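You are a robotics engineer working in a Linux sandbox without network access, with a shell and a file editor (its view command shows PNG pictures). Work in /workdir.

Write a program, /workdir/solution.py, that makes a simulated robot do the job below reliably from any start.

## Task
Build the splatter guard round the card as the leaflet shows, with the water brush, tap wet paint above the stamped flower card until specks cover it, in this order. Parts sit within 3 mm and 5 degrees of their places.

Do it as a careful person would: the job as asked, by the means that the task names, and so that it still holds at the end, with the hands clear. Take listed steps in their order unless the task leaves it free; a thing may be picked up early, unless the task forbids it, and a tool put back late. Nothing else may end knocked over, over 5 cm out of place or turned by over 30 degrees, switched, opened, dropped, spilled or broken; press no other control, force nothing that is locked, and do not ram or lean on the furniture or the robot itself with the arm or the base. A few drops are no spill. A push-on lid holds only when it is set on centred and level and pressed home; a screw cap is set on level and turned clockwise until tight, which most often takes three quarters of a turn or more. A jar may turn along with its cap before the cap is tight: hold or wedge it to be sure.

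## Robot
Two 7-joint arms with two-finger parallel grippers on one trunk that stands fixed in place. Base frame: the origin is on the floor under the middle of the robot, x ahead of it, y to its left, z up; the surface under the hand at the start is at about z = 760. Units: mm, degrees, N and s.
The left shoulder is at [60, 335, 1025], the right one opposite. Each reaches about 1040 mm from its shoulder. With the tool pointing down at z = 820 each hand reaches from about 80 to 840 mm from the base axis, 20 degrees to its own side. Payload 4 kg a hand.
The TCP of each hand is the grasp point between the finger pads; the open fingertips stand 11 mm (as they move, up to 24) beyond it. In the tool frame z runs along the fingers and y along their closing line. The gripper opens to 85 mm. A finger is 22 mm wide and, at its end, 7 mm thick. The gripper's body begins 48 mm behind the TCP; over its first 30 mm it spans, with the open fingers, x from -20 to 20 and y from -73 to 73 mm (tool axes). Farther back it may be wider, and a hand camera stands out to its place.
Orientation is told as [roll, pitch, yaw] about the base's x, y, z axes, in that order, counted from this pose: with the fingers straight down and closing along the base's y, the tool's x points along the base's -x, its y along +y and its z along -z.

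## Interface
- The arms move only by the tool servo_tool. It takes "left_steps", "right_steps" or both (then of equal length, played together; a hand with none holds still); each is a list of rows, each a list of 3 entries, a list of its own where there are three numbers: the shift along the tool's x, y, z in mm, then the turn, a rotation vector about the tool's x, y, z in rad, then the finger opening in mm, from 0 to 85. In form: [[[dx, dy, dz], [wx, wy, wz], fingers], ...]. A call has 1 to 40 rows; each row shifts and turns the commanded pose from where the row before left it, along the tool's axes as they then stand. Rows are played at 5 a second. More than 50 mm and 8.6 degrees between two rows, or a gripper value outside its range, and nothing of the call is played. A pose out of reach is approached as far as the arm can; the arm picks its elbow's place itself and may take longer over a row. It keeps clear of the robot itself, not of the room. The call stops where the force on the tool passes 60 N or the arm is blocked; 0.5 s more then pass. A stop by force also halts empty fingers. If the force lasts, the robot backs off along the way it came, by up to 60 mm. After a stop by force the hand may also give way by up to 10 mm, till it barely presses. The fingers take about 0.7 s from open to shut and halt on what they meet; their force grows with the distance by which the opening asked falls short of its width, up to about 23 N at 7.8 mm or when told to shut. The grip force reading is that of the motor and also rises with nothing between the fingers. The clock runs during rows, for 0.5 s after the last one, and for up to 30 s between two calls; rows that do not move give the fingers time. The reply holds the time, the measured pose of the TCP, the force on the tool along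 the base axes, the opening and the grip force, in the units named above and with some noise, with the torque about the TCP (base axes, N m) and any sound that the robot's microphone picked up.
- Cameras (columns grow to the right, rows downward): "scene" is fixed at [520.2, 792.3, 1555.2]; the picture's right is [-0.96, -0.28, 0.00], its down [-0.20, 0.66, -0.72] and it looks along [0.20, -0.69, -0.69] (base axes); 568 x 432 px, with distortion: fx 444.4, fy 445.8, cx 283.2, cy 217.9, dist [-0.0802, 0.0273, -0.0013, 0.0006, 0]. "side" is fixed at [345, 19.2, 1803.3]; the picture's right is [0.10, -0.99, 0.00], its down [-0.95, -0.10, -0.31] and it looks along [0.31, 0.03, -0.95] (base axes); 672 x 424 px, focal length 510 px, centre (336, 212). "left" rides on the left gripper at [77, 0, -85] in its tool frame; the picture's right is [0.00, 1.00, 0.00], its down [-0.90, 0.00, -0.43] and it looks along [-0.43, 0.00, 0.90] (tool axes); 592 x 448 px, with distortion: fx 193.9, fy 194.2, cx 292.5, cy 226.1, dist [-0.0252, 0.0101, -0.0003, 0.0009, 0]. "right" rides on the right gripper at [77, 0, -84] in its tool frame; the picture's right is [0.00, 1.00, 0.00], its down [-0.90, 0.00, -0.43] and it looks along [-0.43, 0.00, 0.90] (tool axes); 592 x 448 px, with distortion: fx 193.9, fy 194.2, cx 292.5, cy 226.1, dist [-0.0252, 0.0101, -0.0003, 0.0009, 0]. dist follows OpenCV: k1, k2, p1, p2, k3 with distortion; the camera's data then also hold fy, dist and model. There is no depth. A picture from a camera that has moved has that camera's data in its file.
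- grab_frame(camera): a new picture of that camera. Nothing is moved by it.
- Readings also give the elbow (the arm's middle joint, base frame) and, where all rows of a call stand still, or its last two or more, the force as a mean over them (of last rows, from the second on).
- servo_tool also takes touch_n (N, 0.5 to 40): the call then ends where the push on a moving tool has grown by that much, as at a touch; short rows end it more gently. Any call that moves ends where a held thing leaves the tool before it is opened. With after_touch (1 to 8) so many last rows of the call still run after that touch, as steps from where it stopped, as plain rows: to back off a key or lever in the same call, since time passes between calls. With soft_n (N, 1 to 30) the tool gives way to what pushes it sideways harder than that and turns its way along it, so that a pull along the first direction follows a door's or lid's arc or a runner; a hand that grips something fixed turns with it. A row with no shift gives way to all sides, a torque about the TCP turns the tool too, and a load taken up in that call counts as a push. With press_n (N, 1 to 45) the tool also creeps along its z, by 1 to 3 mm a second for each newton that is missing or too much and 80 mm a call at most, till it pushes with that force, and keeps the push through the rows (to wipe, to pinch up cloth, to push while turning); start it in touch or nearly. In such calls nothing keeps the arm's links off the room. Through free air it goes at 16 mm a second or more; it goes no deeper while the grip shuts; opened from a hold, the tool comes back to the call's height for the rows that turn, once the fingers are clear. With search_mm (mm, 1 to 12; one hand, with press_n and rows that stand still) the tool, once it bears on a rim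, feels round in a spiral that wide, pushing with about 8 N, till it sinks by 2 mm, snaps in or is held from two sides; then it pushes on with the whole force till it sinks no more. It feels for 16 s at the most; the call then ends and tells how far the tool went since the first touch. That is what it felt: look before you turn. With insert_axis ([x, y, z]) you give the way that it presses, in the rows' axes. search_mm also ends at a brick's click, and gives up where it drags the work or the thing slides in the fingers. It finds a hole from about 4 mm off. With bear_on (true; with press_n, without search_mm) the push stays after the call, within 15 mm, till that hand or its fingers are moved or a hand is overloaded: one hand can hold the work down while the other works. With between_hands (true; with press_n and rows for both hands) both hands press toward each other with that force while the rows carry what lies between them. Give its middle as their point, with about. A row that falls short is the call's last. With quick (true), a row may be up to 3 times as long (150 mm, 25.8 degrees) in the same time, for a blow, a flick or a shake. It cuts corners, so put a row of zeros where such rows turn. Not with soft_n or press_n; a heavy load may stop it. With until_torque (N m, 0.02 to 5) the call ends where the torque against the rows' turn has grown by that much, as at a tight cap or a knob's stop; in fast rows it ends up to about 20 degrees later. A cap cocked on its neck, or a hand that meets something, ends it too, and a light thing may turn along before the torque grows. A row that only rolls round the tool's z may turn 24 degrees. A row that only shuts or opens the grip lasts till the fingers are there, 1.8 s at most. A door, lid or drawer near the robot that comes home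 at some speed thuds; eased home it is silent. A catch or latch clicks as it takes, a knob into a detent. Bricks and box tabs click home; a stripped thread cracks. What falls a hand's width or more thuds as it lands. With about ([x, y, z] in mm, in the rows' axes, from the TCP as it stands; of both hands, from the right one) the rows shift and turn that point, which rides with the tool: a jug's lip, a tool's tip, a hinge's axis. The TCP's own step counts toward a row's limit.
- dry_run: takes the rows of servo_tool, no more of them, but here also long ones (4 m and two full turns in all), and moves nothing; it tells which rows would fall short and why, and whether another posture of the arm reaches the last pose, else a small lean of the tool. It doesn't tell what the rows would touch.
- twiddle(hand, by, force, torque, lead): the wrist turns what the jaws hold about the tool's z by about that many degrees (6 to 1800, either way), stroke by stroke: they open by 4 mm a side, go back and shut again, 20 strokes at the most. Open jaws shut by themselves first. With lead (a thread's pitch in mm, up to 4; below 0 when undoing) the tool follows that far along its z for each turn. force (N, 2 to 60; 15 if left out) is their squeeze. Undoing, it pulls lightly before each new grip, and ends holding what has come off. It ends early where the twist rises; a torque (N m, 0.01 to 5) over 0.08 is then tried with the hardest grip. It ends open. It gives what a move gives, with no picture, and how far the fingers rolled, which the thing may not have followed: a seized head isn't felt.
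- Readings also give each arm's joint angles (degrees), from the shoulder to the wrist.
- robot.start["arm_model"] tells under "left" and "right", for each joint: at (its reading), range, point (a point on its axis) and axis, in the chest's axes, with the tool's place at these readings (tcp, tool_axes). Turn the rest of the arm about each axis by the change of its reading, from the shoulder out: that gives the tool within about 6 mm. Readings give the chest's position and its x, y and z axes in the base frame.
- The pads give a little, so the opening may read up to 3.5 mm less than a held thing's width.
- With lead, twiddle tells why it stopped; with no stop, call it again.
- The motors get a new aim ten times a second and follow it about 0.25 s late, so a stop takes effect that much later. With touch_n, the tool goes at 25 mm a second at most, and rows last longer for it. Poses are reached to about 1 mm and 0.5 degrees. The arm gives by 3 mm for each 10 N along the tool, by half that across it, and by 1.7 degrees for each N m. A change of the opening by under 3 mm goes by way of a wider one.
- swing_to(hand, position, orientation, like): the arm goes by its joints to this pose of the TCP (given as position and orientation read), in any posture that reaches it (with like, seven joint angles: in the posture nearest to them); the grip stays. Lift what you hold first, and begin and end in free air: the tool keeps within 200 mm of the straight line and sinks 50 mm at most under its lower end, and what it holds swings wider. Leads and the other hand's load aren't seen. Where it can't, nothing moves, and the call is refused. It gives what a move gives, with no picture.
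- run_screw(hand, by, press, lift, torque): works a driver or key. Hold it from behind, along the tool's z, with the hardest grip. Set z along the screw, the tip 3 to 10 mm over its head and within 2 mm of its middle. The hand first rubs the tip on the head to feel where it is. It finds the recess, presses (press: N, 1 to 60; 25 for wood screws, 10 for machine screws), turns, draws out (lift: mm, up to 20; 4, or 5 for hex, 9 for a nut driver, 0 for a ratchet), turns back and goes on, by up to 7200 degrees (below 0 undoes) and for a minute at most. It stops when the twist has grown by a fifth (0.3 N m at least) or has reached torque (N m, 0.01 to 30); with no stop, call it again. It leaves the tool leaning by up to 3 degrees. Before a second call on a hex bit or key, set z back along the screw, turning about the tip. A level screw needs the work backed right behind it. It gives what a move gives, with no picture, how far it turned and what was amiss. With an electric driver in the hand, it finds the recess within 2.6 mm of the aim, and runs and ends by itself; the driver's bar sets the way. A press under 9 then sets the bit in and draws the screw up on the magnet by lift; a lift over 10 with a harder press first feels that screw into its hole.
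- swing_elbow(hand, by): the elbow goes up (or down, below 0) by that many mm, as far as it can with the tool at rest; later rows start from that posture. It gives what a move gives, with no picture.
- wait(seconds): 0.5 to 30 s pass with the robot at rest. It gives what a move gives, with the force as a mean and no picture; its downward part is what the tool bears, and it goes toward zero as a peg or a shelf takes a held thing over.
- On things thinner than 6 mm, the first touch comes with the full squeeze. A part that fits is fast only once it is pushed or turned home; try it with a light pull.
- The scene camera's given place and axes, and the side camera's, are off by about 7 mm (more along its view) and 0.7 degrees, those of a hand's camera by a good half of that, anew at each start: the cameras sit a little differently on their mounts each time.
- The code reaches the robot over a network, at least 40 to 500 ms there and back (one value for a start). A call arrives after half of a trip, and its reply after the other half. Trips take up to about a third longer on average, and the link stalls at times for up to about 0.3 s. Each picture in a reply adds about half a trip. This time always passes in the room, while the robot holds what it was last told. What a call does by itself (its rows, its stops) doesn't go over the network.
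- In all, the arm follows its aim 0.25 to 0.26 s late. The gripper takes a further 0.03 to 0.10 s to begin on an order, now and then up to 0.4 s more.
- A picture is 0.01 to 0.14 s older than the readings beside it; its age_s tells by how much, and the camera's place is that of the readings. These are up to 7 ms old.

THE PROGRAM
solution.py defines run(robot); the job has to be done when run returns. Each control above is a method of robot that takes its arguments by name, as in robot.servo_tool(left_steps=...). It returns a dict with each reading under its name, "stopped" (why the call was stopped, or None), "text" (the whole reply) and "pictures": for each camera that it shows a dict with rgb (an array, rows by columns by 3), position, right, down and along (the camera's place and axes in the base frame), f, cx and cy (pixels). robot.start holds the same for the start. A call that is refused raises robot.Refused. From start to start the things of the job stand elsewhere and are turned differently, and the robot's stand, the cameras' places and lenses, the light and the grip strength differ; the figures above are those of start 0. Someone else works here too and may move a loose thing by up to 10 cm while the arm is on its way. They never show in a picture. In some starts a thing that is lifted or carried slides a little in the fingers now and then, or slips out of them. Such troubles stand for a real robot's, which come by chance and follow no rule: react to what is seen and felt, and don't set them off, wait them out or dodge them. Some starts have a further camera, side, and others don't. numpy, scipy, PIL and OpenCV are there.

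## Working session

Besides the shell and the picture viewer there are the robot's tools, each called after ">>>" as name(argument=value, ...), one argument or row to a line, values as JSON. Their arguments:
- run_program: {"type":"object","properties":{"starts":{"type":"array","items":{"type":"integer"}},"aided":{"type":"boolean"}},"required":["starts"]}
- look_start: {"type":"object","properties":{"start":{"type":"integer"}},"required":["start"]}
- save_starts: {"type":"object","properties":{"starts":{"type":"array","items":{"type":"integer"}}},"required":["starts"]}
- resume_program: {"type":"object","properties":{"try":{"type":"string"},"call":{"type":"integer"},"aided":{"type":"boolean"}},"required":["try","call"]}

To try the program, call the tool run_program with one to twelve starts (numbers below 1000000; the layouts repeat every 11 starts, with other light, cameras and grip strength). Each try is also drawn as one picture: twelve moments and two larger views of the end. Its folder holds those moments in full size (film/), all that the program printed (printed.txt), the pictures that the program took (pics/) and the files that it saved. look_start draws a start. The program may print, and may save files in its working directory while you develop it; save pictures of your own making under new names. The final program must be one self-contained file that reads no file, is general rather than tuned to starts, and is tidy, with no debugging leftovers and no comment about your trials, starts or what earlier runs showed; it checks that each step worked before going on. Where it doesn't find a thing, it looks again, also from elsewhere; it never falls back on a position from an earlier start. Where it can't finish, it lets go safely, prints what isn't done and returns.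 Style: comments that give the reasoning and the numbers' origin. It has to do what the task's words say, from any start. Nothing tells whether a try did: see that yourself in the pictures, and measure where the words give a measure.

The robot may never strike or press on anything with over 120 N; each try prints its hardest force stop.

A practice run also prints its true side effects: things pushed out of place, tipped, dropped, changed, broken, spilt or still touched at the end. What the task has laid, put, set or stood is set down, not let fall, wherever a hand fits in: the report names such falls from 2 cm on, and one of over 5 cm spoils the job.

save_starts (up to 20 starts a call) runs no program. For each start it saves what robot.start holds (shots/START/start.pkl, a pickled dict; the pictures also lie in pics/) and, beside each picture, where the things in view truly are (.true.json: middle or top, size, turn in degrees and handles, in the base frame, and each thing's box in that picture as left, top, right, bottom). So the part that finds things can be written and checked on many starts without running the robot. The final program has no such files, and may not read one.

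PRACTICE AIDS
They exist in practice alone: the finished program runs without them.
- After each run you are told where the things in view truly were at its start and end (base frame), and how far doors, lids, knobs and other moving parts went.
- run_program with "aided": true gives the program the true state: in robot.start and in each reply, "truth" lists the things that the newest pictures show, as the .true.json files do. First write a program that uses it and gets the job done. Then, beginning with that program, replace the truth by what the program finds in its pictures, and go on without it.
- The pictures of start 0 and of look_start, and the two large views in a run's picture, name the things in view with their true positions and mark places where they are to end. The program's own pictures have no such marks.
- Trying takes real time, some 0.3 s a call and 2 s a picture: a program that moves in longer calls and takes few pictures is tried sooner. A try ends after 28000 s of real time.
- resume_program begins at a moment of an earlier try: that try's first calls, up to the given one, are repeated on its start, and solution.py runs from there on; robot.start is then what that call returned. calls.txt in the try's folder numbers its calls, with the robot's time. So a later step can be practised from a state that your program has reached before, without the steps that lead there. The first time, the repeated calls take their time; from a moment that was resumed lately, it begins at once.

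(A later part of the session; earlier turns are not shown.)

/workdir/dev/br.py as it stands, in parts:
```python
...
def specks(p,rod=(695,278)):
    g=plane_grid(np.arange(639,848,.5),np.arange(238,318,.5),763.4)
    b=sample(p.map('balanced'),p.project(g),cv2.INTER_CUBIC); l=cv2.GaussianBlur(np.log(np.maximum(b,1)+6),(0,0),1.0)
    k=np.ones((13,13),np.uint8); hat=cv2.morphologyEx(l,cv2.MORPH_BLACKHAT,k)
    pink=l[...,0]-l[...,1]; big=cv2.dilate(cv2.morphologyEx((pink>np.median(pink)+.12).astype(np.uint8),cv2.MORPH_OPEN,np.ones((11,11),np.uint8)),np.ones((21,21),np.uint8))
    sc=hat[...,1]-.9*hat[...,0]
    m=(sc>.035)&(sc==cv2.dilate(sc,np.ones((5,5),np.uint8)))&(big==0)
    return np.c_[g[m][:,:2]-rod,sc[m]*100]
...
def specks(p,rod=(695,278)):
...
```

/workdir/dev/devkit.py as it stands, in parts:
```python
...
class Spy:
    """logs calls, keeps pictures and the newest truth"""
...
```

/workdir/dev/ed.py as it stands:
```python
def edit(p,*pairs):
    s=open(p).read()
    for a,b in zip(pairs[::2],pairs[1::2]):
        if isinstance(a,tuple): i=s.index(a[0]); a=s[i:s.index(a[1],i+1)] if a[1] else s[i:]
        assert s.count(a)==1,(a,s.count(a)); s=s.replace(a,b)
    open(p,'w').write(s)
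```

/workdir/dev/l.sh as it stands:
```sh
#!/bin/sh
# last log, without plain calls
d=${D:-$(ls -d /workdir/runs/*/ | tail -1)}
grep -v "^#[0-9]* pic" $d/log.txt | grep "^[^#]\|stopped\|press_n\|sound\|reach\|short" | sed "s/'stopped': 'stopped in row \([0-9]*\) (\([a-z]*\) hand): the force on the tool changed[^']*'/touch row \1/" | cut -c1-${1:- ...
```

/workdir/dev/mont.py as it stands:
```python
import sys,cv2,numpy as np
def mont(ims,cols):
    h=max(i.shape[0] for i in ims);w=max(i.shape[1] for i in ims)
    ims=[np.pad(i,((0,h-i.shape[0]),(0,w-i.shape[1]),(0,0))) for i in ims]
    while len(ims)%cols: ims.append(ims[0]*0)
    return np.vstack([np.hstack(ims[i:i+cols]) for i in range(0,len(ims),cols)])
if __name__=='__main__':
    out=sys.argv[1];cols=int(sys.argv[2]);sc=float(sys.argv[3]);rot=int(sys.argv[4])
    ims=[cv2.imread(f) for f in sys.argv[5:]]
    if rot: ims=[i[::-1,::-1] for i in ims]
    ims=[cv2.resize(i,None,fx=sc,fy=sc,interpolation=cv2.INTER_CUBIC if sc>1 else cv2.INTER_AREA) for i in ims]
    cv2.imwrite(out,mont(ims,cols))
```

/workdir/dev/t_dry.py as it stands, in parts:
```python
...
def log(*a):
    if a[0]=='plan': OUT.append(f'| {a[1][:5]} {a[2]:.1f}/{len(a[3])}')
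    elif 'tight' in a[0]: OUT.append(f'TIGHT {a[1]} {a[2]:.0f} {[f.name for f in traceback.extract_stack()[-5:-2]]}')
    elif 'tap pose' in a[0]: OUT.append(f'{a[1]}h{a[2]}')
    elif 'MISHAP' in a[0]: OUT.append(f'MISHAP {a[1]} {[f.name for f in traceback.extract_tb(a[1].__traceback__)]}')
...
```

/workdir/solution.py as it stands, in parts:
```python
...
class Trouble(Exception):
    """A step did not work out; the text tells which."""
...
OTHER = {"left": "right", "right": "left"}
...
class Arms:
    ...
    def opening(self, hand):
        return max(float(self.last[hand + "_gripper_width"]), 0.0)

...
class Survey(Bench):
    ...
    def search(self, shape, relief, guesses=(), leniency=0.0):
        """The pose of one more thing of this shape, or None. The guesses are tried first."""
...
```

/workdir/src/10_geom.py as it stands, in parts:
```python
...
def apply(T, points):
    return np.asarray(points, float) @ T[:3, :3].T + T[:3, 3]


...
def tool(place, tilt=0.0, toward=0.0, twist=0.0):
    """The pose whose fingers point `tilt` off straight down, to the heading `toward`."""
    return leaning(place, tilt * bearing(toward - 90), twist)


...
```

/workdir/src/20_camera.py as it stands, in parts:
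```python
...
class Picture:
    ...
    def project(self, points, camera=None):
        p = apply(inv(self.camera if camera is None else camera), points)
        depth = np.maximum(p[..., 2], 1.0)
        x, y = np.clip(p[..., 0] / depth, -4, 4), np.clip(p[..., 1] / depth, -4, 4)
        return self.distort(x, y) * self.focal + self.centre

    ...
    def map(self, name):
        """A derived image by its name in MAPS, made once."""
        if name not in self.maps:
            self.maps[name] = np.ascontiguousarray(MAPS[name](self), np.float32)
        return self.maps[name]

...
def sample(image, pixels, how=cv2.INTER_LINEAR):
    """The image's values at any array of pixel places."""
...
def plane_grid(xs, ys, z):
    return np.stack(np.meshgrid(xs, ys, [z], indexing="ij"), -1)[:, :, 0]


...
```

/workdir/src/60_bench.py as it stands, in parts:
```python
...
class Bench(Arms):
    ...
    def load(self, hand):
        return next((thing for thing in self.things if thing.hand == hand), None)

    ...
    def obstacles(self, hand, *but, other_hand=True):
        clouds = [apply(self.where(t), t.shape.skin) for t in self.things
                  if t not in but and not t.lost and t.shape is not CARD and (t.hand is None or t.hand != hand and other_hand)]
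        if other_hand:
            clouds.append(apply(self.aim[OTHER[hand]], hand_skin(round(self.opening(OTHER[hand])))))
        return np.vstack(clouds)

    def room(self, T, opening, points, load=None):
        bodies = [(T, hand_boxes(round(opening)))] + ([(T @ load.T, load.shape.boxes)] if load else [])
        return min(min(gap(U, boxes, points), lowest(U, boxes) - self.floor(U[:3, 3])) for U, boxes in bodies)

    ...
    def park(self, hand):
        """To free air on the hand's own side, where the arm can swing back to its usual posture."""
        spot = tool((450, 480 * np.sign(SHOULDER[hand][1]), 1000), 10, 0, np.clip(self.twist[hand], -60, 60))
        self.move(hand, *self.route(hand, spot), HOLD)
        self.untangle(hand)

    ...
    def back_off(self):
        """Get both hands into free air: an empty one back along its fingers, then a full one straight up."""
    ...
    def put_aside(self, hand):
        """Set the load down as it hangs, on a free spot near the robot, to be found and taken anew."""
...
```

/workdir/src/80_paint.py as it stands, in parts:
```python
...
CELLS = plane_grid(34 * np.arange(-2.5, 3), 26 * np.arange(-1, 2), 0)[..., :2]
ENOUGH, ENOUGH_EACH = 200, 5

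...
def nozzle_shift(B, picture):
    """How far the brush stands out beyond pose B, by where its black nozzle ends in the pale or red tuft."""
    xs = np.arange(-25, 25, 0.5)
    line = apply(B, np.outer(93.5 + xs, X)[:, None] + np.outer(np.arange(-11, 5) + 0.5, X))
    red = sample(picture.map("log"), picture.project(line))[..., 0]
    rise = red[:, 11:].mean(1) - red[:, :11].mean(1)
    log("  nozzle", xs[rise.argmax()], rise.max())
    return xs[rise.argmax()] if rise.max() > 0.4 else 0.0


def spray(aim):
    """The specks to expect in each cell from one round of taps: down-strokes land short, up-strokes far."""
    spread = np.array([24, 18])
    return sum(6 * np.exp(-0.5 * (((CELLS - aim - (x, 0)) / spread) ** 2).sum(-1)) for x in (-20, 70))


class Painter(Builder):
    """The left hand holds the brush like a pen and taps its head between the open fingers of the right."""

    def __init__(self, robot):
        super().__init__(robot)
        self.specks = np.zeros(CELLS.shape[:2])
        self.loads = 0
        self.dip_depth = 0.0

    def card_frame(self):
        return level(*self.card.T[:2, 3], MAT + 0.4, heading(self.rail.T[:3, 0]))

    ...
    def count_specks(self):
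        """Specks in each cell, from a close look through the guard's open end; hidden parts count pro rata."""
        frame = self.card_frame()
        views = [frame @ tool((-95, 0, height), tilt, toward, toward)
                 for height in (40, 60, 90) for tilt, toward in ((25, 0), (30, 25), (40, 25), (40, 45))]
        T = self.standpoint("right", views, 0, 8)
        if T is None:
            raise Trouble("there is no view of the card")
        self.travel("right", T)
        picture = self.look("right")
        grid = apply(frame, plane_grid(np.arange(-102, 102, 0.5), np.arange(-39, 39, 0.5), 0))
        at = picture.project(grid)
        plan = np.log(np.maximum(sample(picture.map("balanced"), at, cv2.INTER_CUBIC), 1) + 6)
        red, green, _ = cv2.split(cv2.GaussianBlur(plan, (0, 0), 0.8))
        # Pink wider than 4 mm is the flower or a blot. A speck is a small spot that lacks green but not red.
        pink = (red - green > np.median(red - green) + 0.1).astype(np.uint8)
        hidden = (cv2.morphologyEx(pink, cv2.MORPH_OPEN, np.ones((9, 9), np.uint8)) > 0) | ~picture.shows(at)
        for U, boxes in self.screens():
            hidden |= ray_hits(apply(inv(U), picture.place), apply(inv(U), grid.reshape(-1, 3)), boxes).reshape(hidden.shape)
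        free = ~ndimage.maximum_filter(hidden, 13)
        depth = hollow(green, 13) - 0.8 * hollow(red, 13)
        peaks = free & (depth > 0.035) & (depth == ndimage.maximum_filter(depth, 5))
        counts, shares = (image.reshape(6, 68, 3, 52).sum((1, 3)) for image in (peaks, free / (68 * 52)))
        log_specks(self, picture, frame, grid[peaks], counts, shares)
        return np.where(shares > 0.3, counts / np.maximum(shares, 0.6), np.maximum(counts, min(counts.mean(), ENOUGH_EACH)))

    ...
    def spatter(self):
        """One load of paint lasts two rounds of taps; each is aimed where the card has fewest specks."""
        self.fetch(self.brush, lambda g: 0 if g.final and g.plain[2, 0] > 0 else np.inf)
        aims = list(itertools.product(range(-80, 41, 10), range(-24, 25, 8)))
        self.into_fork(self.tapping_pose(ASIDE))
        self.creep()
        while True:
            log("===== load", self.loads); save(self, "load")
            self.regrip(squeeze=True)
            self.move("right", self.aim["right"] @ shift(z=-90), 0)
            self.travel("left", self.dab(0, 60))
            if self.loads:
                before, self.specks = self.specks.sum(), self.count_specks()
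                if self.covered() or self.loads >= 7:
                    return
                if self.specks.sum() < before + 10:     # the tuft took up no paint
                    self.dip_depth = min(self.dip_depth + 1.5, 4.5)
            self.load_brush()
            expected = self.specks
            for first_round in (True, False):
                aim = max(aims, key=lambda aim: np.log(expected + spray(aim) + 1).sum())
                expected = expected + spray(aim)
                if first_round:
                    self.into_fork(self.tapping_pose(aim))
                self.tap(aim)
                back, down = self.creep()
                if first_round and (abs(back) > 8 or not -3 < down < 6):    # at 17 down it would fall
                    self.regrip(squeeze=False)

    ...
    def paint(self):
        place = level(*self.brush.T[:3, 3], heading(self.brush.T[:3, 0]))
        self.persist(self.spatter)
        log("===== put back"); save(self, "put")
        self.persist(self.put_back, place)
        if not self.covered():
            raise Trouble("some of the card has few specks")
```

```bash
cd /workdir; python3 - <<'E'
exec(open('dev/ed.py').read())
edit('src/80_paint.py',
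('    line = apply(B, np.outer(93.5','\n\n\ndef spray'),
'''    # The nozzle is only 4 thick, so five lines side by side are searched; on each, 11 mm before a place and 5 after it.
    lines = plane_grid(93.5 + xs, np.arange(-2, 3), 0)[:, :, None, [0, 2, 1]] + np.outer(np.arange(-10.5, 5), X)
    red = sample(picture.map("log"), picture.project(apply(B, lines)))[..., 0]
    before, after = red[..., :11].mean(2), red[..., 11:].mean(2)
    best = np.unravel_index((after - 2 * before).argmax(), before.shape)
    log("  nozzle", xs[best[0]], after[best] - before[best])
    return xs[best[0]] if after[best] - before[best] > 0.3 else 0.0''',
('    """The specks to expect','\n\n\nclass Painter'),
'''    """The specks to expect in each cell from one round of taps: some 25, in a cloud a little right of the tip."""
    return 6 * np.exp(-0.5 * (((CELLS - aim - (-3, -12)) / (26, 21)) ** 2).sum(-1))''',
'ENOUGH, ENOUGH_EACH = 200, 5','ENOUGH, ENOUGH_EACH = 160, 4',
'tool((-95, 0, height)','tool((-112, 0, height)',
'((25, 0), (30, 25), (40, 25), (40, 45))','((30, 0), (35, 20), (40, 25), (40, 45))',
'range(-80, 41, 10), range(-24, 25, 8)','range(-80, 81, 10), range(-16, 33, 8)')
E
cat dev/t_dry.py dev/common.py; python3 dev/t_dry.py 11 17 15 2>&1 | tail -30
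```

```text
exec(open('/workdir/dev/common.py').read())
import traceback
sh={x.name:x for x in list(globals().values()) if isinstance(x,Shape)}
OUT=[]
def log(*a):
    if a[0]=='plan': OUT.append(f'| {a[1][:5]} {a[2]:.1f}/{len(a[3])}')
    elif 'tight' in a[0]: OUT.append(f'TIGHT {a[1]} {a[2]:.0f} {[f.name for f in traceback.extract_stack()[-5:-2]]}')
    elif 'tap pose' in a[0]: OUT.append(f'{a[1]}h{a[2]}')
    elif 'MISHAP' in a[0]: OUT.append(f'MISHAP {a[1]} {[f.name for f in traceback.extract_tb(a[1].__traceback__)]}')
def save(*a): pass
true_error=true_brush=log_specks=save
class R:
    class Refused(Exception): pass
    def __init__(s,read,pic): s.start=s.read=dict(read,stopped=None,text=''); s.pic=pic; s.T={h:readpose(read,h) for h in OTHER}; s.t=0; s.pics=0; s.worst=0
    def servo_tool(s,**k):
        r=s.read=dict(s.read)
        for h in OTHER:
            for d,w,g in k.get(h+'_steps',[]):
                assert np.linalg.norm(d)<=50*(3 if k.get('quick') else 1) and np.degrees(np.linalg.norm(w))<=8.6*(3 if k.get('quick') else 1)
                s.T[h]=s.T[h]@nudge(np.r_[d,np.degrees(w)]); r[h+'_gripper_width']=max(g,s.j.w[h])
            q=strain(h,s.T[h])
            if q>1.0 and h+'_steps' in k and q>s.worst: s.worst=q; OUT.append(f'strain {h} {q:.1f}')
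            r[h+'_position']=s.T[h][:3,3]; r[h+'_orientation']=Rotation.from_matrix(s.T[h][:3,:3]@np.diag([-1,1,-1.])).as_euler('xyz',degrees=True); r[h+'_finger_force']=5.3
            r[h+'_joint angles']=USUAL_POSTURE
        s.t+=1+.2*max(len(k.get(h+'_steps',[])) for h in OTHER)
        return r
    def grab_frame(s,camera): s.pics+=1; return {'pictures':{camera:s.pic}}
class D(Painter):
    w={'left':0,'right':0}
    def inspect(s,*a): pass
    confirm=inspect
    def resync(s,h): s.aim[h]=s.measured(h); s.twist[h]=unwound(h,s.aim[h])
    def see_guard(s): s.watch(); return [s.look(h) for h in OTHER]
    def sits(s,name,t,p): t.T=s.seat_of(name); s.robot.worst=0; return True
    def grip(s,h,t,g,*a): s.w[h]=g.width; super().grip(h,t,g,*a); s.w[OTHER[h]]=0
    def count_specks(s): super().count_specks(); return s.specks+sum(spray(a) for a in s.aims[-2:])
    def tap(s,aim): s.aims=getattr(s,'aims',[])+[aim]; super().tap(aim); s.brush.T=shift(-3)@s.brush.T
for n in map(int,sys.argv[1:]):
    d=pickle.load(open(sorted(glob.glob(f'/workdir/runs/052_start{n}/p*.pkl'))[-1],'rb'))
    r=R(d['read'],list(d['pictures'].values())[0]); s=r.j=D(r); OUT.clear(); t0=time.time()
    for nm,T in pickle.load(open(f'/workdir/runs/052_start{n}/things.pkl','rb')): s.add(sh[nm],T)
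    s.rail,s.card,s.palette,s.brush,s.board=s.things[:5]; s.home=s.rail.T=level(*s.rail.T[:2,3],777,0); s.add(LEAFLET,s.home@BEHIND_RAIL); s.brush.T=s.home@level(-166,-163,-7.5,180); s.palette.T=s.home@level(-156,256,1,-55)
    s.mishaps=19
    try: s.build(); s.paint(); s.build()
    except Exception: print(traceback.format_exc()[-700:])
    print(n,' '.join(OUT),f'== {r.t:.0f}s {r.pics} pics cpu {time.time()-t0:.0f}',flush=True)
import pickle,time,sys,glob,os
sys.path.insert(0,'/workdir/dev')
from mont import mont
for _f in sorted(glob.glob('/workdir/src/[1-8]*.py')): exec(compile(open(_f).read(),_f,'exec'))
np.set_printoptions(precision=2,suppress=True,linewidth=170)
def readpose(r,h): return pose(r[h+'_position'],Rotation.from_euler('xyz',r[h+'_orientation'],degrees=True).as_matrix()@np.diag([-1,1,-1.]))
def oldpic(f,eye):
    r=pickle.load(open(f,'rb'));h=list(r['pictures'])[0]
    if 'read' in r: return Picture(r['pictures'][h],eye,r['read'][h+'_gripper_width'],[(readpose(r['read'],k),hand_boxes(max(0,r['read'][k+'_gripper_width']),4)[:(-5 if k==h else 99)]) for k in SHOULDER],readpose(r['read'],h)@CAMERA)
    p=Picture(r['pictures'][h],eye,85);p.hands=[(p.stated@inv(CAMERA),finger_boxes(85))];return p
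def draw(p,items,size=360,others=(),pad=12,centre=None,half=None):
    q=np.vstack([p.project(apply(T,s.edges[:,:3])) for s,T in items])
    q=np.clip(q,0,[591,447]);c=(q.min(0)+q.max(0))/2;r=(q.max(0)-q.min(0)).max()/2+pad
    if centre is not None: c=p.project(np.array(centre,float));r=half
    k=size/(2*r);M=np.array([[k,0,-(c[0]-r)*k],[0,k,-(c[1]-r)*k]])
    im=cv2.warpAffine(np.clip(p.map('balanced'),0,255).astype(np.uint8)[...,::-1].copy(),M,(size,size),flags=cv2.INTER_CUBIC)
    for s,T in items:
        e,o=edges_in_view(s,T,p,others)
        for a,kind in zip(p.project(apply(T,e[:,:3]))@M[:,:2].T+M[:,2],e[:,12]): cv2.circle(im,(int(a[0]*8),int(a[1]*8)),7,(0,0,255) if kind!=2 else (0,255,0),-1,cv2.LINE_AA,3)
    return im
def log(*a): print(*[np.round(x, 2) if isinstance(x, float) else x for x in a])
def brief(T): return f"{np.round(T[:3,3],1)} rpy{np.round(Rotation.from_matrix(T[:3,:3]).as_euler('xyz',degrees=True),1)}"
def state(f):
    d=pickle.load(open(f,'rb')); E={h:Eye() for h in OTHER}
    for h in E: E[h].mount,E[h].gain=d['eyes'][h]
    return d,E
def pic(run,n,E):
    f=glob.glob(f'/workdir/runs/{run}*/p{n:03d}.pkl')[0]; r=pickle.load(open(f,'rb')); p=oldpic(f,E[list(r['pictures'])[0]]); p.truth=r.get('truth'); p.read=r['read']; return p
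def show(ims,cols,name='a'):
    f=f'/workdir/view/{name}.png'
    if os.path.exists(f): os.remove(f)
    cv2.imwrite(f,mont(ims,cols))
class Fake:
    def __init__(s,read): s.start=read; s.n=0
def job(statefile,read,src='/workdir/dev/job_a.py'):
    exec(open(src).read(),globals()); j=Job(Fake(read)); j.restore(statefile); return j
def survey_data(n,run='052'):
    R=f'{run}_start{n}'; d,E=state(f'/workdir/runs/{R}/a.state'); P={h:[] for h in OTHER}; tr={}
    for f in sorted(glob.glob(f'/workdir/runs/{R}/p*.pkl'))[2:]:
        p=pic(R,int(os.path.basename(f)[1:-4]),E); P['left' if p.eye is E['left'] else 'right'].append(p)
        for t in p.truth: tr[t['name'],tuple(np.round(np.array(t['centre'])/8))]=t
    return d,P,list(tr.values())
/workdir/src/60_bench.py:332: UserWarning: Gimbal lock detected. Setting third angle to zero since it is not possible to uniquely determine all angles.
  for hand, grasp in self.plan(thing, ends, last):
11 | post 0.1/1 | post 0.1/1 | short 2.3/2 | long  0.2/1 | long  0.2/1 | brace 7.5/3 | rod 0.7/1 | brush 2.8/2 (-40, 125)h130 (-40, 125)h130 (-10, 8)h160 (-10, 8)h160 (-40, 125)h130 (60, 16)h155 (-40, 125)h130 (-60, 16)h130 (-60, 16)h130 (-40, 125)h130 (60, 8)h155 (-40, 125)h130 (-50, 8)h130 (-50, 8)h130 (-40, 125)h130 (20, 16)h170 (-40, 125)h130 (-60, 16)h130 (-60, 16)h130 (-40, 125)h130 (70, 8)h155 (-40, 125)h130 | brush 2.7/2 == 699s 102 pics cpu 24
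17 | post 1.2/1 | post 0.2/1 | short 2.3/2 | long  0.1/1 | long  0.1/1 | brace 5.2/2 | rod 0.8/1 | brush 2.4/2 (-40, 125)h130 (-40, 125)h130 (-10, 8)h160 (-10, 8)h160 (-40, 125)h130 (60, 16)h155 (-40, 125)h130 (-60, 16)h130 (-60, 16)h130 (-40, 125)h130 (60, 8)h155 (-40, 125)h130 (-50, 8)h130 (-50, 8)h130 (-40, 125)h130 (20, 16)h170 (-40, 125)h130 (-60, 16)h130 (-60, 16)h130 (-40, 125)h130 (70, 8)h155 (-40, 125)h130 | brush 2.4/2 == 684s 100 pics cpu 17
15 | post 0.1/1 | post 0.2/1 | short 2.3/2 | long  0.1/1 | long  0.2/1 | brace 5.4/2 | rod 0.9/1 | brush 2.6/2 (-40, 125)h130 (-40, 125)h130 (-10, 8)h160 (-10, 8)h160 (-40, 125)h130 (60, 16)h160 (-40, 125)h130 (-60, 16)h130 (-60, 16)h130 (-40, 125)h130 (60, 8)h155 (-40, 125)h130 (-50, 8)h130 (-50, 8)h130 (-40, 125)h130 (20, 16)h170 (-40, 125)h130 (-60, 16)h130 (-60, 16)h130 (-40, 125)h130 (70, 8)h155 (-40, 125)h130 | brush 2.6/2 == 686s 100 pics cpu 16
```

```bash
cd /workdir; cat > src/90_run.py <<'E'


# ---------------------------------------------------------------- the job

def run(robot):
    job = Painter(robot)
    steps = [("finding the things", job.survey), ("building the guard", job.build),
             ("spattering the card", job.paint), ("the last check of the guard", job.build)]
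    try:
        while steps:
            steps[0][1]()
            print(f"Done: {steps.pop(0)[0]}.")
    except (Trouble, robot.Refused) as trouble:
        log(traceback.format_exc())
        print(f"Giving up: {trouble}. Not done: {', '.join(name for name, _ in steps)}.")
    job.stand_clear()
E
python3 - <<'E'
exec(open('dev/ed.py').read())
s=open('src/60_bench.py').read().rstrip('\n')+'''

    def stand_clear(self):
        """End with both hands empty and away from the work."""
        if not self.things:     # they haven't come near the table yet
            return
        self.back_off()
        for hand in OTHER:
            with contextlib.suppress(Trouble, self.robot.Refused):
                if self.load(hand):
                    self.put_aside(hand)
                if self.room(self.aim[hand], self.opening(hand), self.obstacles(hand)) < 35:
                    self.park(hand)
'''
open('src/60_bench.py','w').write(s)
edit('src/80_paint.py','''            raise Trouble("some of the card has few specks")''','''            print("Not done in full: some of the card still has few specks.")''')
E
cat > dev/mk.sh <<'E'
#!/bin/sh
# mk.sh file... : dev build
cd /workdir; cat src/[1-9]*.py dev/devkit.py "$@" > solution.py; python3 -m py_compile solution.py
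E
cat > dev/main_f.py <<'E'
import traceback
_run=run
def run(robot):
    try: _run(Spy(robot))
    except Exception: log(traceback.format_exc()); raise
E
cat > dev/final.py <<'E'
import glob,re,subprocess
s=''.join(open(f).read().strip('\n')+'\n\n\n' for f in sorted(glob.glob('/workdir/src/[0-9]*.py')))
s='\n'.join(l for l in s.split('\n') if not re.match(r'\s*(log|log_specks|save)\(',l)).strip('\n')+'\n'
assert not re.search(r'(?<![\w.])(log|save|brief|true_\w+|traceback)\(',s)
open('/workdir/solution.py','w').write(s); compile(s,'solution.py','exec'); print(len(s.split('\n')),'lines; widest',max(map(len,s.split('\n'))))
E
python3 dev/final.py; python3 -m pyflakes solution.py; dev/mk.sh dev/main_f.py
```

```text
1959 lines; widest 164
python3.13: No module named pyflakes
```

>>> run_program(
  starts=[101],
  aided=true,
)

```text
start 101: the program ran to its end; ended at 335 s after 152 calls; force stops 0; side effects: none; picture: runs/061_start101/film.png
truly, at the start (base frame, mm): grooved post middle [470.0, -250.0, 778.0], turned 117.0 degrees; long guard panel middle [625.0, -93.0, 805.0], turned -1.0 degrees; grooved post middle [603.0, -244.0, 783.0], turned -79.0 degrees; long guard panel middle [625.0, -131.0, 805.0], turned -1.0 degrees; short guard panel middle [620.0, -169.0, 798.0], turned -1.0 degrees; wooden guard brace middle [618.0, -405.0, 765.0], turned 169.0 degrees; wooden tapping rod middle [619.0, -293.0, 786.0], turned -91.0 degrees; water brush middle [660.0, 16.0, 770.0], turned 90.0 degrees; stamped flower card middle [693.0, 178.0, 763.0], its own corners [[585.0, 222.0, 763.0], [586.0, 133.0, 763.0], [802.0, 135.0, 763.0], [801.0, 223.0, 763.0]], 100% lying open; small project board middle [620.0, -193.0, 773.0],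 turned -91.0 degrees; water brush head middle [590.0, 16.0, 770.0], turned 90.0 degrees; sponge middle [795.0, -425.0, 776.0]
truly, at the end (base frame, mm): grooved post middle [829.0, 274.0, 808.0], turned 178.0 degrees; long guard panel middle [716.0, 259.0, 800.0], turned -1.0 degrees; grooved post middle [826.0, 114.0, 808.0], turned 89.0 degrees; long guard panel middle [650.0, -31.0, 809.0], turned -3.0 degrees; short guard panel middle [828.0, 194.0, 806.0], turned 89.0 degrees; wooden guard brace middle [618.0, -405.0, 765.0], turned 169.0 degrees; wooden tapping rod middle [634.0, -193.0, 786.0], turned -93.0 degrees; water brush middle [659.0, 40.0, 770.0], turned 89.0 degrees; stamped flower card middle [695.0, 197.0, 763.0], its own corners [[588.0, 243.0, 763.0], [587.0, 155.0, 763.0], [803.0, 151.0, 763.0], [804.0, 240.0, 763.0]], 100% lying open; water brush head middle [589.0, 41.0, 770.0], turned 89.0 degrees; water brush tuft middle [558.0, 42.0, 770.0], turned to 0.1 degrees (shut 0.0, open 65.0); small project board middle [642.0, -94.0, 776.0], turned -93.0 degrees; rinse jar middle [850.0, -150.0, 801.0], turned -90.0 degrees; green guard rail middle [828.0, 194.0, 770.0], turned -91.0 degrees; brush cover middle [904.0, 8.0, 771.0], turned 19.0 degrees; cutting mat middle [754.0, 267.0, 761.0], turned -91.0 degrees
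truly, parts that move: water brush tuft turns from 0 (shut) to 65 (open) degrees: 0 at the start, 0 to 0.1 on the way, 0.1 at the end
Done: finding the things.
Mishap: the post left the right hand.
Mishap: the long panel is not where it was.
Mishap: the long panel has shifted, so the grasp is to be chosen anew.
Mishap: no hand can get at the long panel.
Mishap: no hand can get at the long panel.
Mishap: no hand can get at the long panel.
Mishap: no hand can get at the long panel.
Giving up: no hand can get at the long panel. Not done: building the guard, spattering the card, the last check of the guard.
```

```bash
cd /workdir; ls -d runs/* | tail -2; dev/l.sh 200
```

```text
runs/060_start17
runs/061_start101
cal [(279, 0.2634660549643756), (134, 0.25763049222854517)]
search rail 0.83 [825.8 179.2 776.8] rpy[0.  0.  0.1]
search card 1.0 [693.5 178.5 763.7] rpy[ 0.  -0.   0.6]
search palette 0.84 [670.2 435.4 777.9] rpy[  0.    0.1 -54.8]
search brush 0.92 [659.9  16.  770.2] rpy[  0.8  -0.1 179.6]
search board 0.68 [ 619.7 -193.2  768.8] rpy[-0.   0.  -0.7]
search jar 0.9 [ 852.3 -150.9  760.2] rpy[-0. -0. -0.]
search long panel 0.88 [ 624.6 -131.2  805.6] rpy[-0.  -0.  -0.7]
search long panel 0.91 [625.1 -93.2 805.8] rpy[ 0.  -0.  -0.7]
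search short panel 0.94 [ 619.9 -169.2  798.6] rpy[ 0.   0.  -0.7]
search rod 0.87 [ 618.6 -293.1  786.8] rpy[  2.    0.1 179.3]
search brace 0.85 [ 617.7 -405.   765.3] rpy[ -0.4  -0.2 168.8]
search post 0.93 [ 470.8 -249.5  778.5] rpy[ 90.6  68.7 -62.8]
search post 0.9 [ 603.8 -243.   783.4] rpy[-110.3   89.5  116.9]
===== left post
SAVED left_post call 31
plan post 3.3 [('[-15.9   0.   -8.8] rpy[180.  60. 180.]', 44), ('[14.4 -0.  26.4] rpy[180. -45. 180.]', 44)]
  refit post [ 0.02 -0.41  0.21  0.13 -0.    0.  ] 1.0 rival [(array([ 0.12, -0.41,  0.2 ,  0.13, -0.03,  0.01]), 1.0)]
#41 t87.6  R29 [449.6, -110.9, 946.2] F[0.4, -0.3, -0.2] w0.1 q[-47, 46, -65, 121, -31, 22, -3] e1320  {'stopped': 'stopped in row 18 (right hand): the held thing left the tool; the commanded', 'heard
MISHAP the post left the right hand
search post 0.92 [506.   12.9 776.2] rpy[20.2 86.5 -3.1]
plan post 2.11 [('[-14.4   0.   26.4] rpy[180. -45.   0.]', 35)]
  refit post [ 0.1   0.15  1.02 -0.38  0.15 -0.  ] 0.81 rival [(array([ 0.21,  0.13,  1.36, -0.36,  0.15,  0.  ]), 0.81)]
  guard [ 0.48 -0.48 -0.    0.   -0.    0.14] 0.51
  right sees [-0.64  0.37 -0.22] 0.79
  refit post [ 0.7   0.02 -1.23 -0.01 -0.37  0.  ] 0.7 rival [(array([ 1.  ,  0.2 , -1.87, -0.07, -0.8 ,  0.01]), 0.74)]
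  peck 0 0 [ 0.    0.16 -5.83]
#63 t143.2  L3 [811.5, 258.8, 836.2] F[-0.1, -0.5, 0.0] w28.1 {'touch_n': 5.0} {touch row 3} 
  down [0.   0.19 1.57]
  lined up [ 0.15 -0.05  1.57]
  guard [ 0.24 -0.2  -0.    0.   -0.   -0.07] 0.36
  right sees [-0.27  0.02 -0.31] 0.87
  sits left post [-0.39  0.18  0.16 -0.32 -0.06  0.72] 0.79 TRUE (array([ 0. ,  0. , -0.5]), -179.0, 0, [826.0, 179.0, 770.0])
===== right post
SAVED right_post call 66
plan post 1.42 [('[-15.9   0.    6.2] rpy[180. -60.   0.]', 44)]
  refit post [-0.03 -0.27 -0.86 -0.2  -0.01  0.01] 0.88 rival [(array([ 0.26, -0.27, -1.11, -0.2 , -0.11,  0.03]), 0.88)]
  guard [ 0.33 -0.22 -0.   -0.   -0.    0.03] 0.61
  right sees [-0.75  0.16 -0.22] 0.95
  refit post [-0.08  0.05  0.09 -0.01  0.1  -0.01] 0.78 rival [(array([ 0.01,  0.14, -0.19, -0.02,  0.34, -0.03]), 0.79)]
  peck 0 0 [ 0.64  0.16 -7.16]
  down [ 0.55  0.26 -0.23]
  lined up [ 0.74  0.15 -0.23]
  lined up [ 0.23 -0.05  0.94]
  guard [ 0.54 -0.14 -0.01 -0.   -0.    0.18] 0.72
  right sees [-0.4   0.03 -0.19] 0.68
  sits right post [-0.31  0.44 -0.62  0.11  0.13 -0.19] 0.92 TRUE (array([ 0. ,  0. , -0.5]), 90.0, 0, [826.0, 179.0, 770.0])
===== back
SAVED back call 84
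plan short panel 2.32 [('[43.7 -0.  37.7] rpy[180. -15.  -0.]', 19), ('[0.  7.3 0. ] rpy[ -90.    0. -180.]', 75)]
  refit short panel [-0.16  0.47 -0.   -0.   -0.    0.09] 1.0 rival [(array([-0.19,  0.47, -0.04, -0.01, -0.  ,  0.08]), 1.0)]
  refit short panel [-0.09  0.11 -0.07 -0.06  0.11  0.08] 0.88 rival [(array([-0.1 ,  0.21, -0.13, -0.25,  0.07,  0.16]), 0.9)]
  guard [ 0.56 -0.1  -0.01  0.   -0.    0.11] 0.76
  right sees [-0.59  0.25 -0.69] 0.8
  refit short panel [ 0.28 -1.48  0.1  -0.67  0.16  0.14] 0.83 rival [(array([ 0.27, -1.53,  0.09, -0.7 ,  0.33,  0.13]), 0.85)]
  peck 0 0 [-0.6  -0.75 -6.29]
  down [-0.3  -0.46 31.71]
  guard [ 0.02 -0.77 -0.02  0.   -0.    0.32] 0.75
  right sees [-0.3   0.26 -0.83] 0.68
  sits back [-0.22 -1.03 -0.61 -0.34 -0.08 -0.21] 0.82 TRUE (array([ 0. , -1. , -0.5]), 90.0, 0, [826.0, 179.0, 770.0])
===== left side
SAVED left_side call 114
plan long panel 0.2 [('[-0.2  0.  37.1] rpy[180. -25.   0.]', 19)]
  refit long panel [ 0.61  0.13 -0.01  0.02 -0.    0.07] 0.93 rival [(array([ 0.55,  0.16, -0.08,  0.08,  0.  ,  0.08]), 0.94)]
  guard [ 1.52  0.23 -0.02  0.   -0.   -1.05] 0.45
  right sees [ 0.01 -0.54 -0.62] 0.4
  refit long panel [-0.03 -0.01  0.92  0.02  0.13  0.03] 0.43 rival [(array([ 5.81, -0.08, -3.41,  0.18, -7.89, -0.3 ]), 0.45)]
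  refit long panel [-0.03 -0.01  0.92  0.02  0.13  0.03] 0.43 rival [(array([ -2.35,   0.02, -17.6 ,   0.02,   0.54,  -0.38]), 0.56)]
  peck 0 0 [-2.76 -0.79 -7.65]
  down [-2.85 -0.7   5.25]
  guard [ 1.57 -0.02 -0.02  0.   -0.   -1.04] 0.41
  right sees [-0.39 -0.5  -0.68] 0.36
  refit long panel [-0.35 -0.01 -0.84  0.    0.6  -0.06] 0.51 rival [(array([ 1.19,  0.13, -3.87, -0.05, -0.99, -0.21]), 0.65)]
  lined up [-0.5   0.29  1.38]
  guard [ 1.64 -0.12 -0.02  0.   -0.   -1.05] 0.42
  right sees [-0.53 -0.47 -0.66] 0.37
  sits left side [-2.47 -0.82  0.65 -1.43  0.37  0.01] 0.71 TRUE (array([ -2.82, -16.96,   0.5 ]), -1.0, 4, [828.0, 194.0, 770.0])
===== right side
SAVED right_side call 138
plan long panel 0.24 [('[-0.2  0.  37.1] rpy[180. -25.   0.]', 19)]
  refit long panel [-1.07  0.85  0.01  0.    0.   -2.05] 0.15 rival [(array([58.12,  2.68, -0.07,  0.1 ,  0.02,  0.23]), 0.26)]
MISHAP the long panel is not where it was
search long panel 0.56 [708.1   2.7 765.6] rpy[ 91.   -1.5 176.9]
plan long panel 3.66 [('[70.  15.4  0. ] rpy[ -90.    0. -180.]', 85), ('[ 3.7  0.  36.7] rpy[180. -15.   0.]', 19)]
  refit long panel [-0.37  0.01  0.19  0.01  0.35 -0.01] 0.4 rival [(array([-95.34,   0.46,   2.08,   0.05,   1.85,   0.05]), 0.69)]
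MISHAP the long panel has shifted, so the grasp is to be chosen anew
MISHAP no hand can get at the long panel
MISHAP no hand can get at the long panel
MISHAP no hand can get at the long panel
MISHAP no hand can get at the long panel
Traceback (most recent call last):
  File "solution.py", line 1972, in run
    steps[0][1]()
    ~~~~~~~~~~~^^
  File "solution.py", line 1759, in build
    self.persist(self.set_in, name)
    ~~~~~~~~~~~~^^^^^^^^^^^^^^^^^^^
  File "solution.py", line 1555, in persist
    return step(*args)
  File "solution.py", line 1729, in set_in
    self.fetch(thing, lambda g: self.fitness("left", goal @ g.plain, g, points, depth + 20 - stop) if g.final else np.inf,
    ~~~~~~~~~~^^^^^^^^^^^^^^^^^^^^^^^^^^^^^^^^^^^^^^^^^^^^^^^^^^^^^^^^^^^^^^^^^^^^^^^^^^^^^^^^^^^^^^^^^^^^^^^^^^^^^^^^^^^^
  File "solution.py", line 1354, in fetch
    for hand, grasp in self.plan(thing, ends, last):
                       ~~~~~~~~~^^^^^^^^^^^^^^^^^^^
  File "solution.py", line 1243, in plan
    raise Trouble(f"no hand can get at the {thing.shape.name}")
<run_path>.Trouble: no hand can get at the long panel
```

```bash
cd /workdir; grep -v " pic " runs/061_start101/log.txt | sed -n '/SAVED left_post/,/plan post 2.11/p;/SAVED left_side/,/SAVED right_side/p' | cut -c1-260
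```

```text
SAVED left_post call 31
plan post 3.3 [('[-15.9   0.   -8.8] rpy[180.  60. 180.]', 44), ('[14.4 -0.  26.4] rpy[180. -45. 180.]', 44)]
#32 t66.3  L8 [449.2, 480.4, 1000.0] F[0.0, 0.9, 0.0] w85.0 q[29, 20, 71, 105, -29, 63, -8] e1418   cpu19.2
#33 t69.2 swing_to L0 [449.5, 480.6, 999.5] F[-0.7, -0.4, 0.4] w85.0 {'position': [449.2, 480.4, 1000.0], 'orientation': [8.8, 5.1, -119.7], 'like': [-25.0, 11.0, 0.0, 103.0, 0.0, 56.0, 0.0]}  
#34 t74.4  R18 [590.8, -257.6, 847.0] F[0.9, 0.0, 0.4] w44.6 q[-34, 44, -44, 107, 19, 19, 35] e1326   
  refit post [ 0.02 -0.41  0.21  0.13 -0.    0.  ] 1.0 rival [(array([ 0.12, -0.41,  0.2 ,  0.13, -0.03,  0.01]), 1.0)]
#36 t76.0  R2 [595.5, -251.1, 833.2] F[0.8, 0.3, 0.2] w44.6   
#37 t78.7  R10 [609.4, -235.5, 798.9] F[0.3, -0.7, 0.5] w44.6 {'touch_n': 8.0}  
#38 t80.0  R3 [609.5, -235.5, 799.0] F[-0.4, 0.7, 0.2] w44.6   
#39 t81.5  R2 [609.5, -235.5, 799.1] F[-0.6, -0.1, 0.7] w28.7   
#40 t83.0  R4 [609.6, -236.1, 818.6] F[-0.4, 0.3, 0.1] w28.7   
#41 t87.6  R29 [449.6, -110.9, 946.2] F[0.4, -0.3, -0.2] w0.1 q[-47, 46, -65, 121, -31, 22, -3] e1320  {'stopped': 'stopped in row 18 (right hand): the held thing left the tool; the commanded', 'heard': 'thud'} 
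MISHAP the post left the right hand
#42 t91.7  R13 [439.7, -120.5, 906.9] F[0.6, 0.9, -0.1] w85.2 q[37, 26, 11, 102, -6, 54, -107] e1405   
#44 t95.7  R15 [459.1, -96.1, 907.0] F[0.5, -0.4, 0.1] w85.2 q[23, 30, -11, 95, 7, 56, -30] e1395   
#46 t99.7  R15 [433.3, -76.8, 907.3] F[-0.3, -0.3, 0.5] w85.2 q[12, 32, -34, 96, 21, 58, 44] e1383   
#48 t103.7  R15 [413.8, -100.7, 907.0] F[0.1, -0.1, -0.7] w85.2 q[-6, 38, -60, 102, 37, 62, 119] e1360   
search post 0.92 [506.   12.9 776.2] rpy[20.2 86.5 -3.1]
plan post 2.11 [('[-14.4   0.   26.4] rpy[180. -45.   0.]', 35)]
SAVED left_side call 114
#115 t252.6  L12 [448.6, 479.2, 1001.3] F[0.0, -0.2, -0.3] w84.8 q[-70, 21, -62, 102, 20, 58, 63] e1417   
#116 t253.6 swing_to L0 [449.0, 479.1, 1001.0] F[-0.8, 0.1, 0.7] w84.8 {'position': [448.6, 479.2, 1001.3], 'orientation': [-8.9, 4.8, 119.6], 'like': [-25.0, 11.0, 0.0, 103.0, 0.0, 56.0, 0.0]}  
plan long panel 0.2 [('[-0.2  0.  37.1] rpy[180. -25.   0.]', 19)]
#117 t258.5  R14 [449.0, -479.7, 998.6] F[0.1, -0.4, 0.1] w85.3 q[-29, 12, -6, 104, -4, 56, 85] e1432   cpu1.4
#118 t263.7  L17 [601.3, -93.1, 892.3] F[0.5, 0.4, 0.6] w19.0 q[36, 49, -21, 69, 43, 53, -70] e1305   
  refit long panel [ 0.61  0.13 -0.01  0.02 -0.    0.07] 0.93 rival [(array([ 0.55,  0.16, -0.08,  0.08,  0.  ,  0.08]), 0.94)]
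#120 t265.2  L2 [608.4, -92.6, 878.4] F[0.0, -0.8, -1.2] w19.0   
#121 t268.1  L11 [625.4, -92.3, 842.6] F[-0.2, -0.5, -0.9] w19.0 {'touch_n': 8.0}  
#122 t269.4  L3 [625.4, -92.3, 842.9] F[0.7, 1.1, -0.3] w19.0   
#123 t270.7  L3 [625.4, -92.3, 842.8] F[-0.3, 0.3, 0.4] w19.0   
#124 t272.0  L3 [625.8, -92.9, 842.7] F[-0.4, 0.5, 0.0] w19.0   
#125 t273.5  L2 [625.8, -92.9, 842.8] F[-0.4, -0.2, 0.2] w2.8   
#126 t275.0  L4 [625.4, -93.1, 863.5] F[-0.8, 0.6, -0.6] w3.0   
#127 t277.9  L11 [713.1, 259.6, 914.1] F[-0.3, 0.4, -0.5] w3.0 q[-9, 42, -30, 82, 39, 40, -36] e1343   
#128 t281.8  R16 [709.2, 0.7, 917.8] F[0.4, -0.3, 0.7] w85.3 q[-19, 68, -50, 82, -56, 25, 125] e1189   
  guard [ 1.52  0.23 -0.02  0.   -0.   -1.05] 0.45
  right sees [ 0.01 -0.54 -0.62] 0.4
  refit long panel [-0.03 -0.01  0.92  0.02  0.13  0.03] 0.43 rival [(array([ 5.81, -0.08, -3.41,  0.18, -7.89, -0.3 ]), 0.45)]
  refit long panel [-0.03 -0.01  0.92  0.02  0.13  0.03] 0.43 rival [(array([ -2.35,   0.02, -17.6 ,   0.02,   0.54,  -0.38]), 0.56)]
#131 t288.1  L2 [716.8, 261.4, 916.2] F[0.5, -0.1, -1.1] w3.0   cpu4.6
#132 t290.6  L9 [717.5, 260.7, 905.4] F[0.8, -0.3, -1.0] w3.0 {'touch_n': 4.0}  
  peck 0 0 [-2.76 -0.79 -7.65]
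#133 t295.3  L20 [717.5, 260.8, 859.3] F[-0.1, -0.1, -0.2] w3.0 {'touch_n': 5.0}  
  down [-2.85 -0.7   5.25]
  guard [ 1.57 -0.02 -0.02  0.   -0.   -1.04] 0.41
  right sees [-0.39 -0.5  -0.68] 0.36
  refit long panel [-0.35 -0.01 -0.84  0.    0.6  -0.06] 0.51 rival [(array([ 1.19,  0.13, -3.87, -0.05, -0.99, -0.21]), 0.65)]
  lined up [-0.5   0.29  1.38]
#136 t299.1  L9 [695.7, 261.6, 903.8] F[-0.7, -0.2, -0.4] w18.7 q[-10, 40, -29, 88, 39, 35, -37] e1348   
  guard [ 1.64 -0.12 -0.02  0.   -0.   -1.05] 0.42
  right sees [-0.53 -0.47 -0.66] 0.37
  sits left side [-2.47 -0.82  0.65 -1.43  0.37  0.01] 0.71 TRUE (array([ -2.82, -16.96,   0.5 ]), -1.0, 4, [828.0, 194.0, 770.0])
===== right side
SAVED right_side call 138
```

View /workdir/runs/061_start101/film.png

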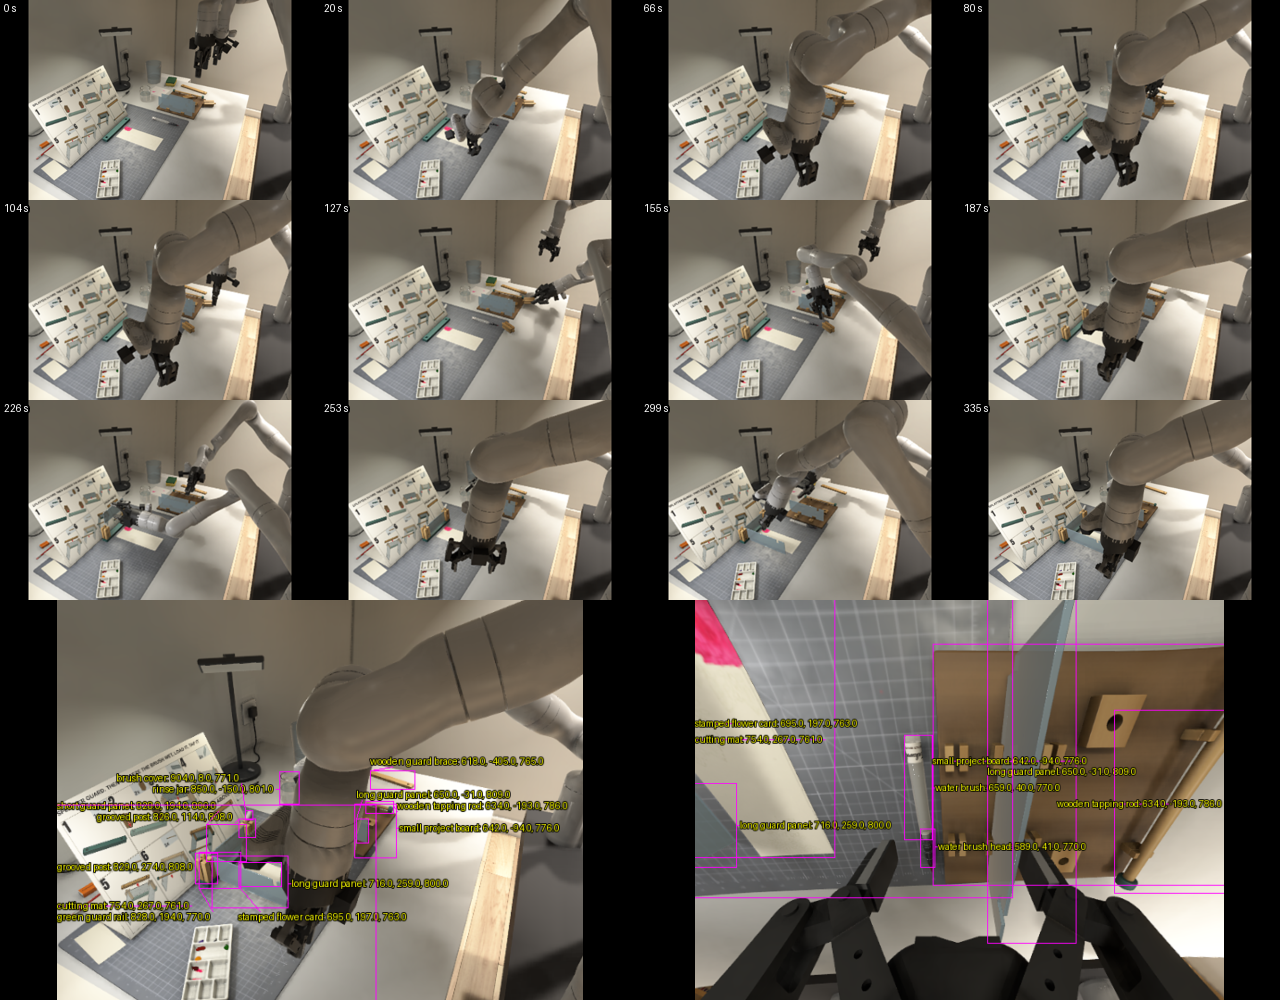

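```bash
cd /workdir; grep -h "right sees\|  guard" runs/053_start17/log.txt runs/054_start17/log.txt runs/060_start17/log.txt | awk '{printf "%s ", $NF} NR%2==0 {printf "| "}'; echo; grep -h "refit" runs/053_start17/log.txt runs/054_start17/log.txt | sed 's/ *refit \([a-z ]*\)\[[^]]*\] \([0-9.]*\) .*/\1\2/' | tr '\n' ','; echo;  grep -h "refit brush" runs/060_start17/log.txt | sed 's/ *refit \([a-z ]*\)\[[^]]*\] \([0-9.]*\) .*/\2/' | tr '\n' ' '
```

```text
0.84 0.74 | 0.66 0.8 | 0.71 0.88 | 0.6 0.41 | 0.77 0.78 | 0.71 0.6 | 0.61 0.6 | 0.57 0.61 | 0.68 0.62 | 0.62 0.66 | 0.65 0.61 | 0.7 0.62 | 0.42 0.53 | 0.47 0.54 | 0.63 0.66 | 0.63 0.65 | 0.66 0.67 | 0.69 0.66 | 0.73 0.63 | 
post 0.8,post 0.61,post 0.76,post 0.84,short panel 0.99,short panel 0.95,short panel 0.75,long panel 0.97,long panel 0.77,long panel 0.71,long panel 0.94,long panel 0.79,long panel 0.73,brace 1.0,brace 1.0,brace 0.87,brace 0.76,rod 0.88,rod 0.79,rod 0.82,brush 0.8,brush 0.74,palette 0.95,
0.63 0.64 0.39 0.39 0.63 0.59 0.66 0.41 0.68 0.59 0.67 0.37 0.7 0.58 0.45 0.69 0.53 0.62 0.63 0.53 0.62 0.52 0.69 0.58 0.44 0.71 0.75 0.66 0.9 
```

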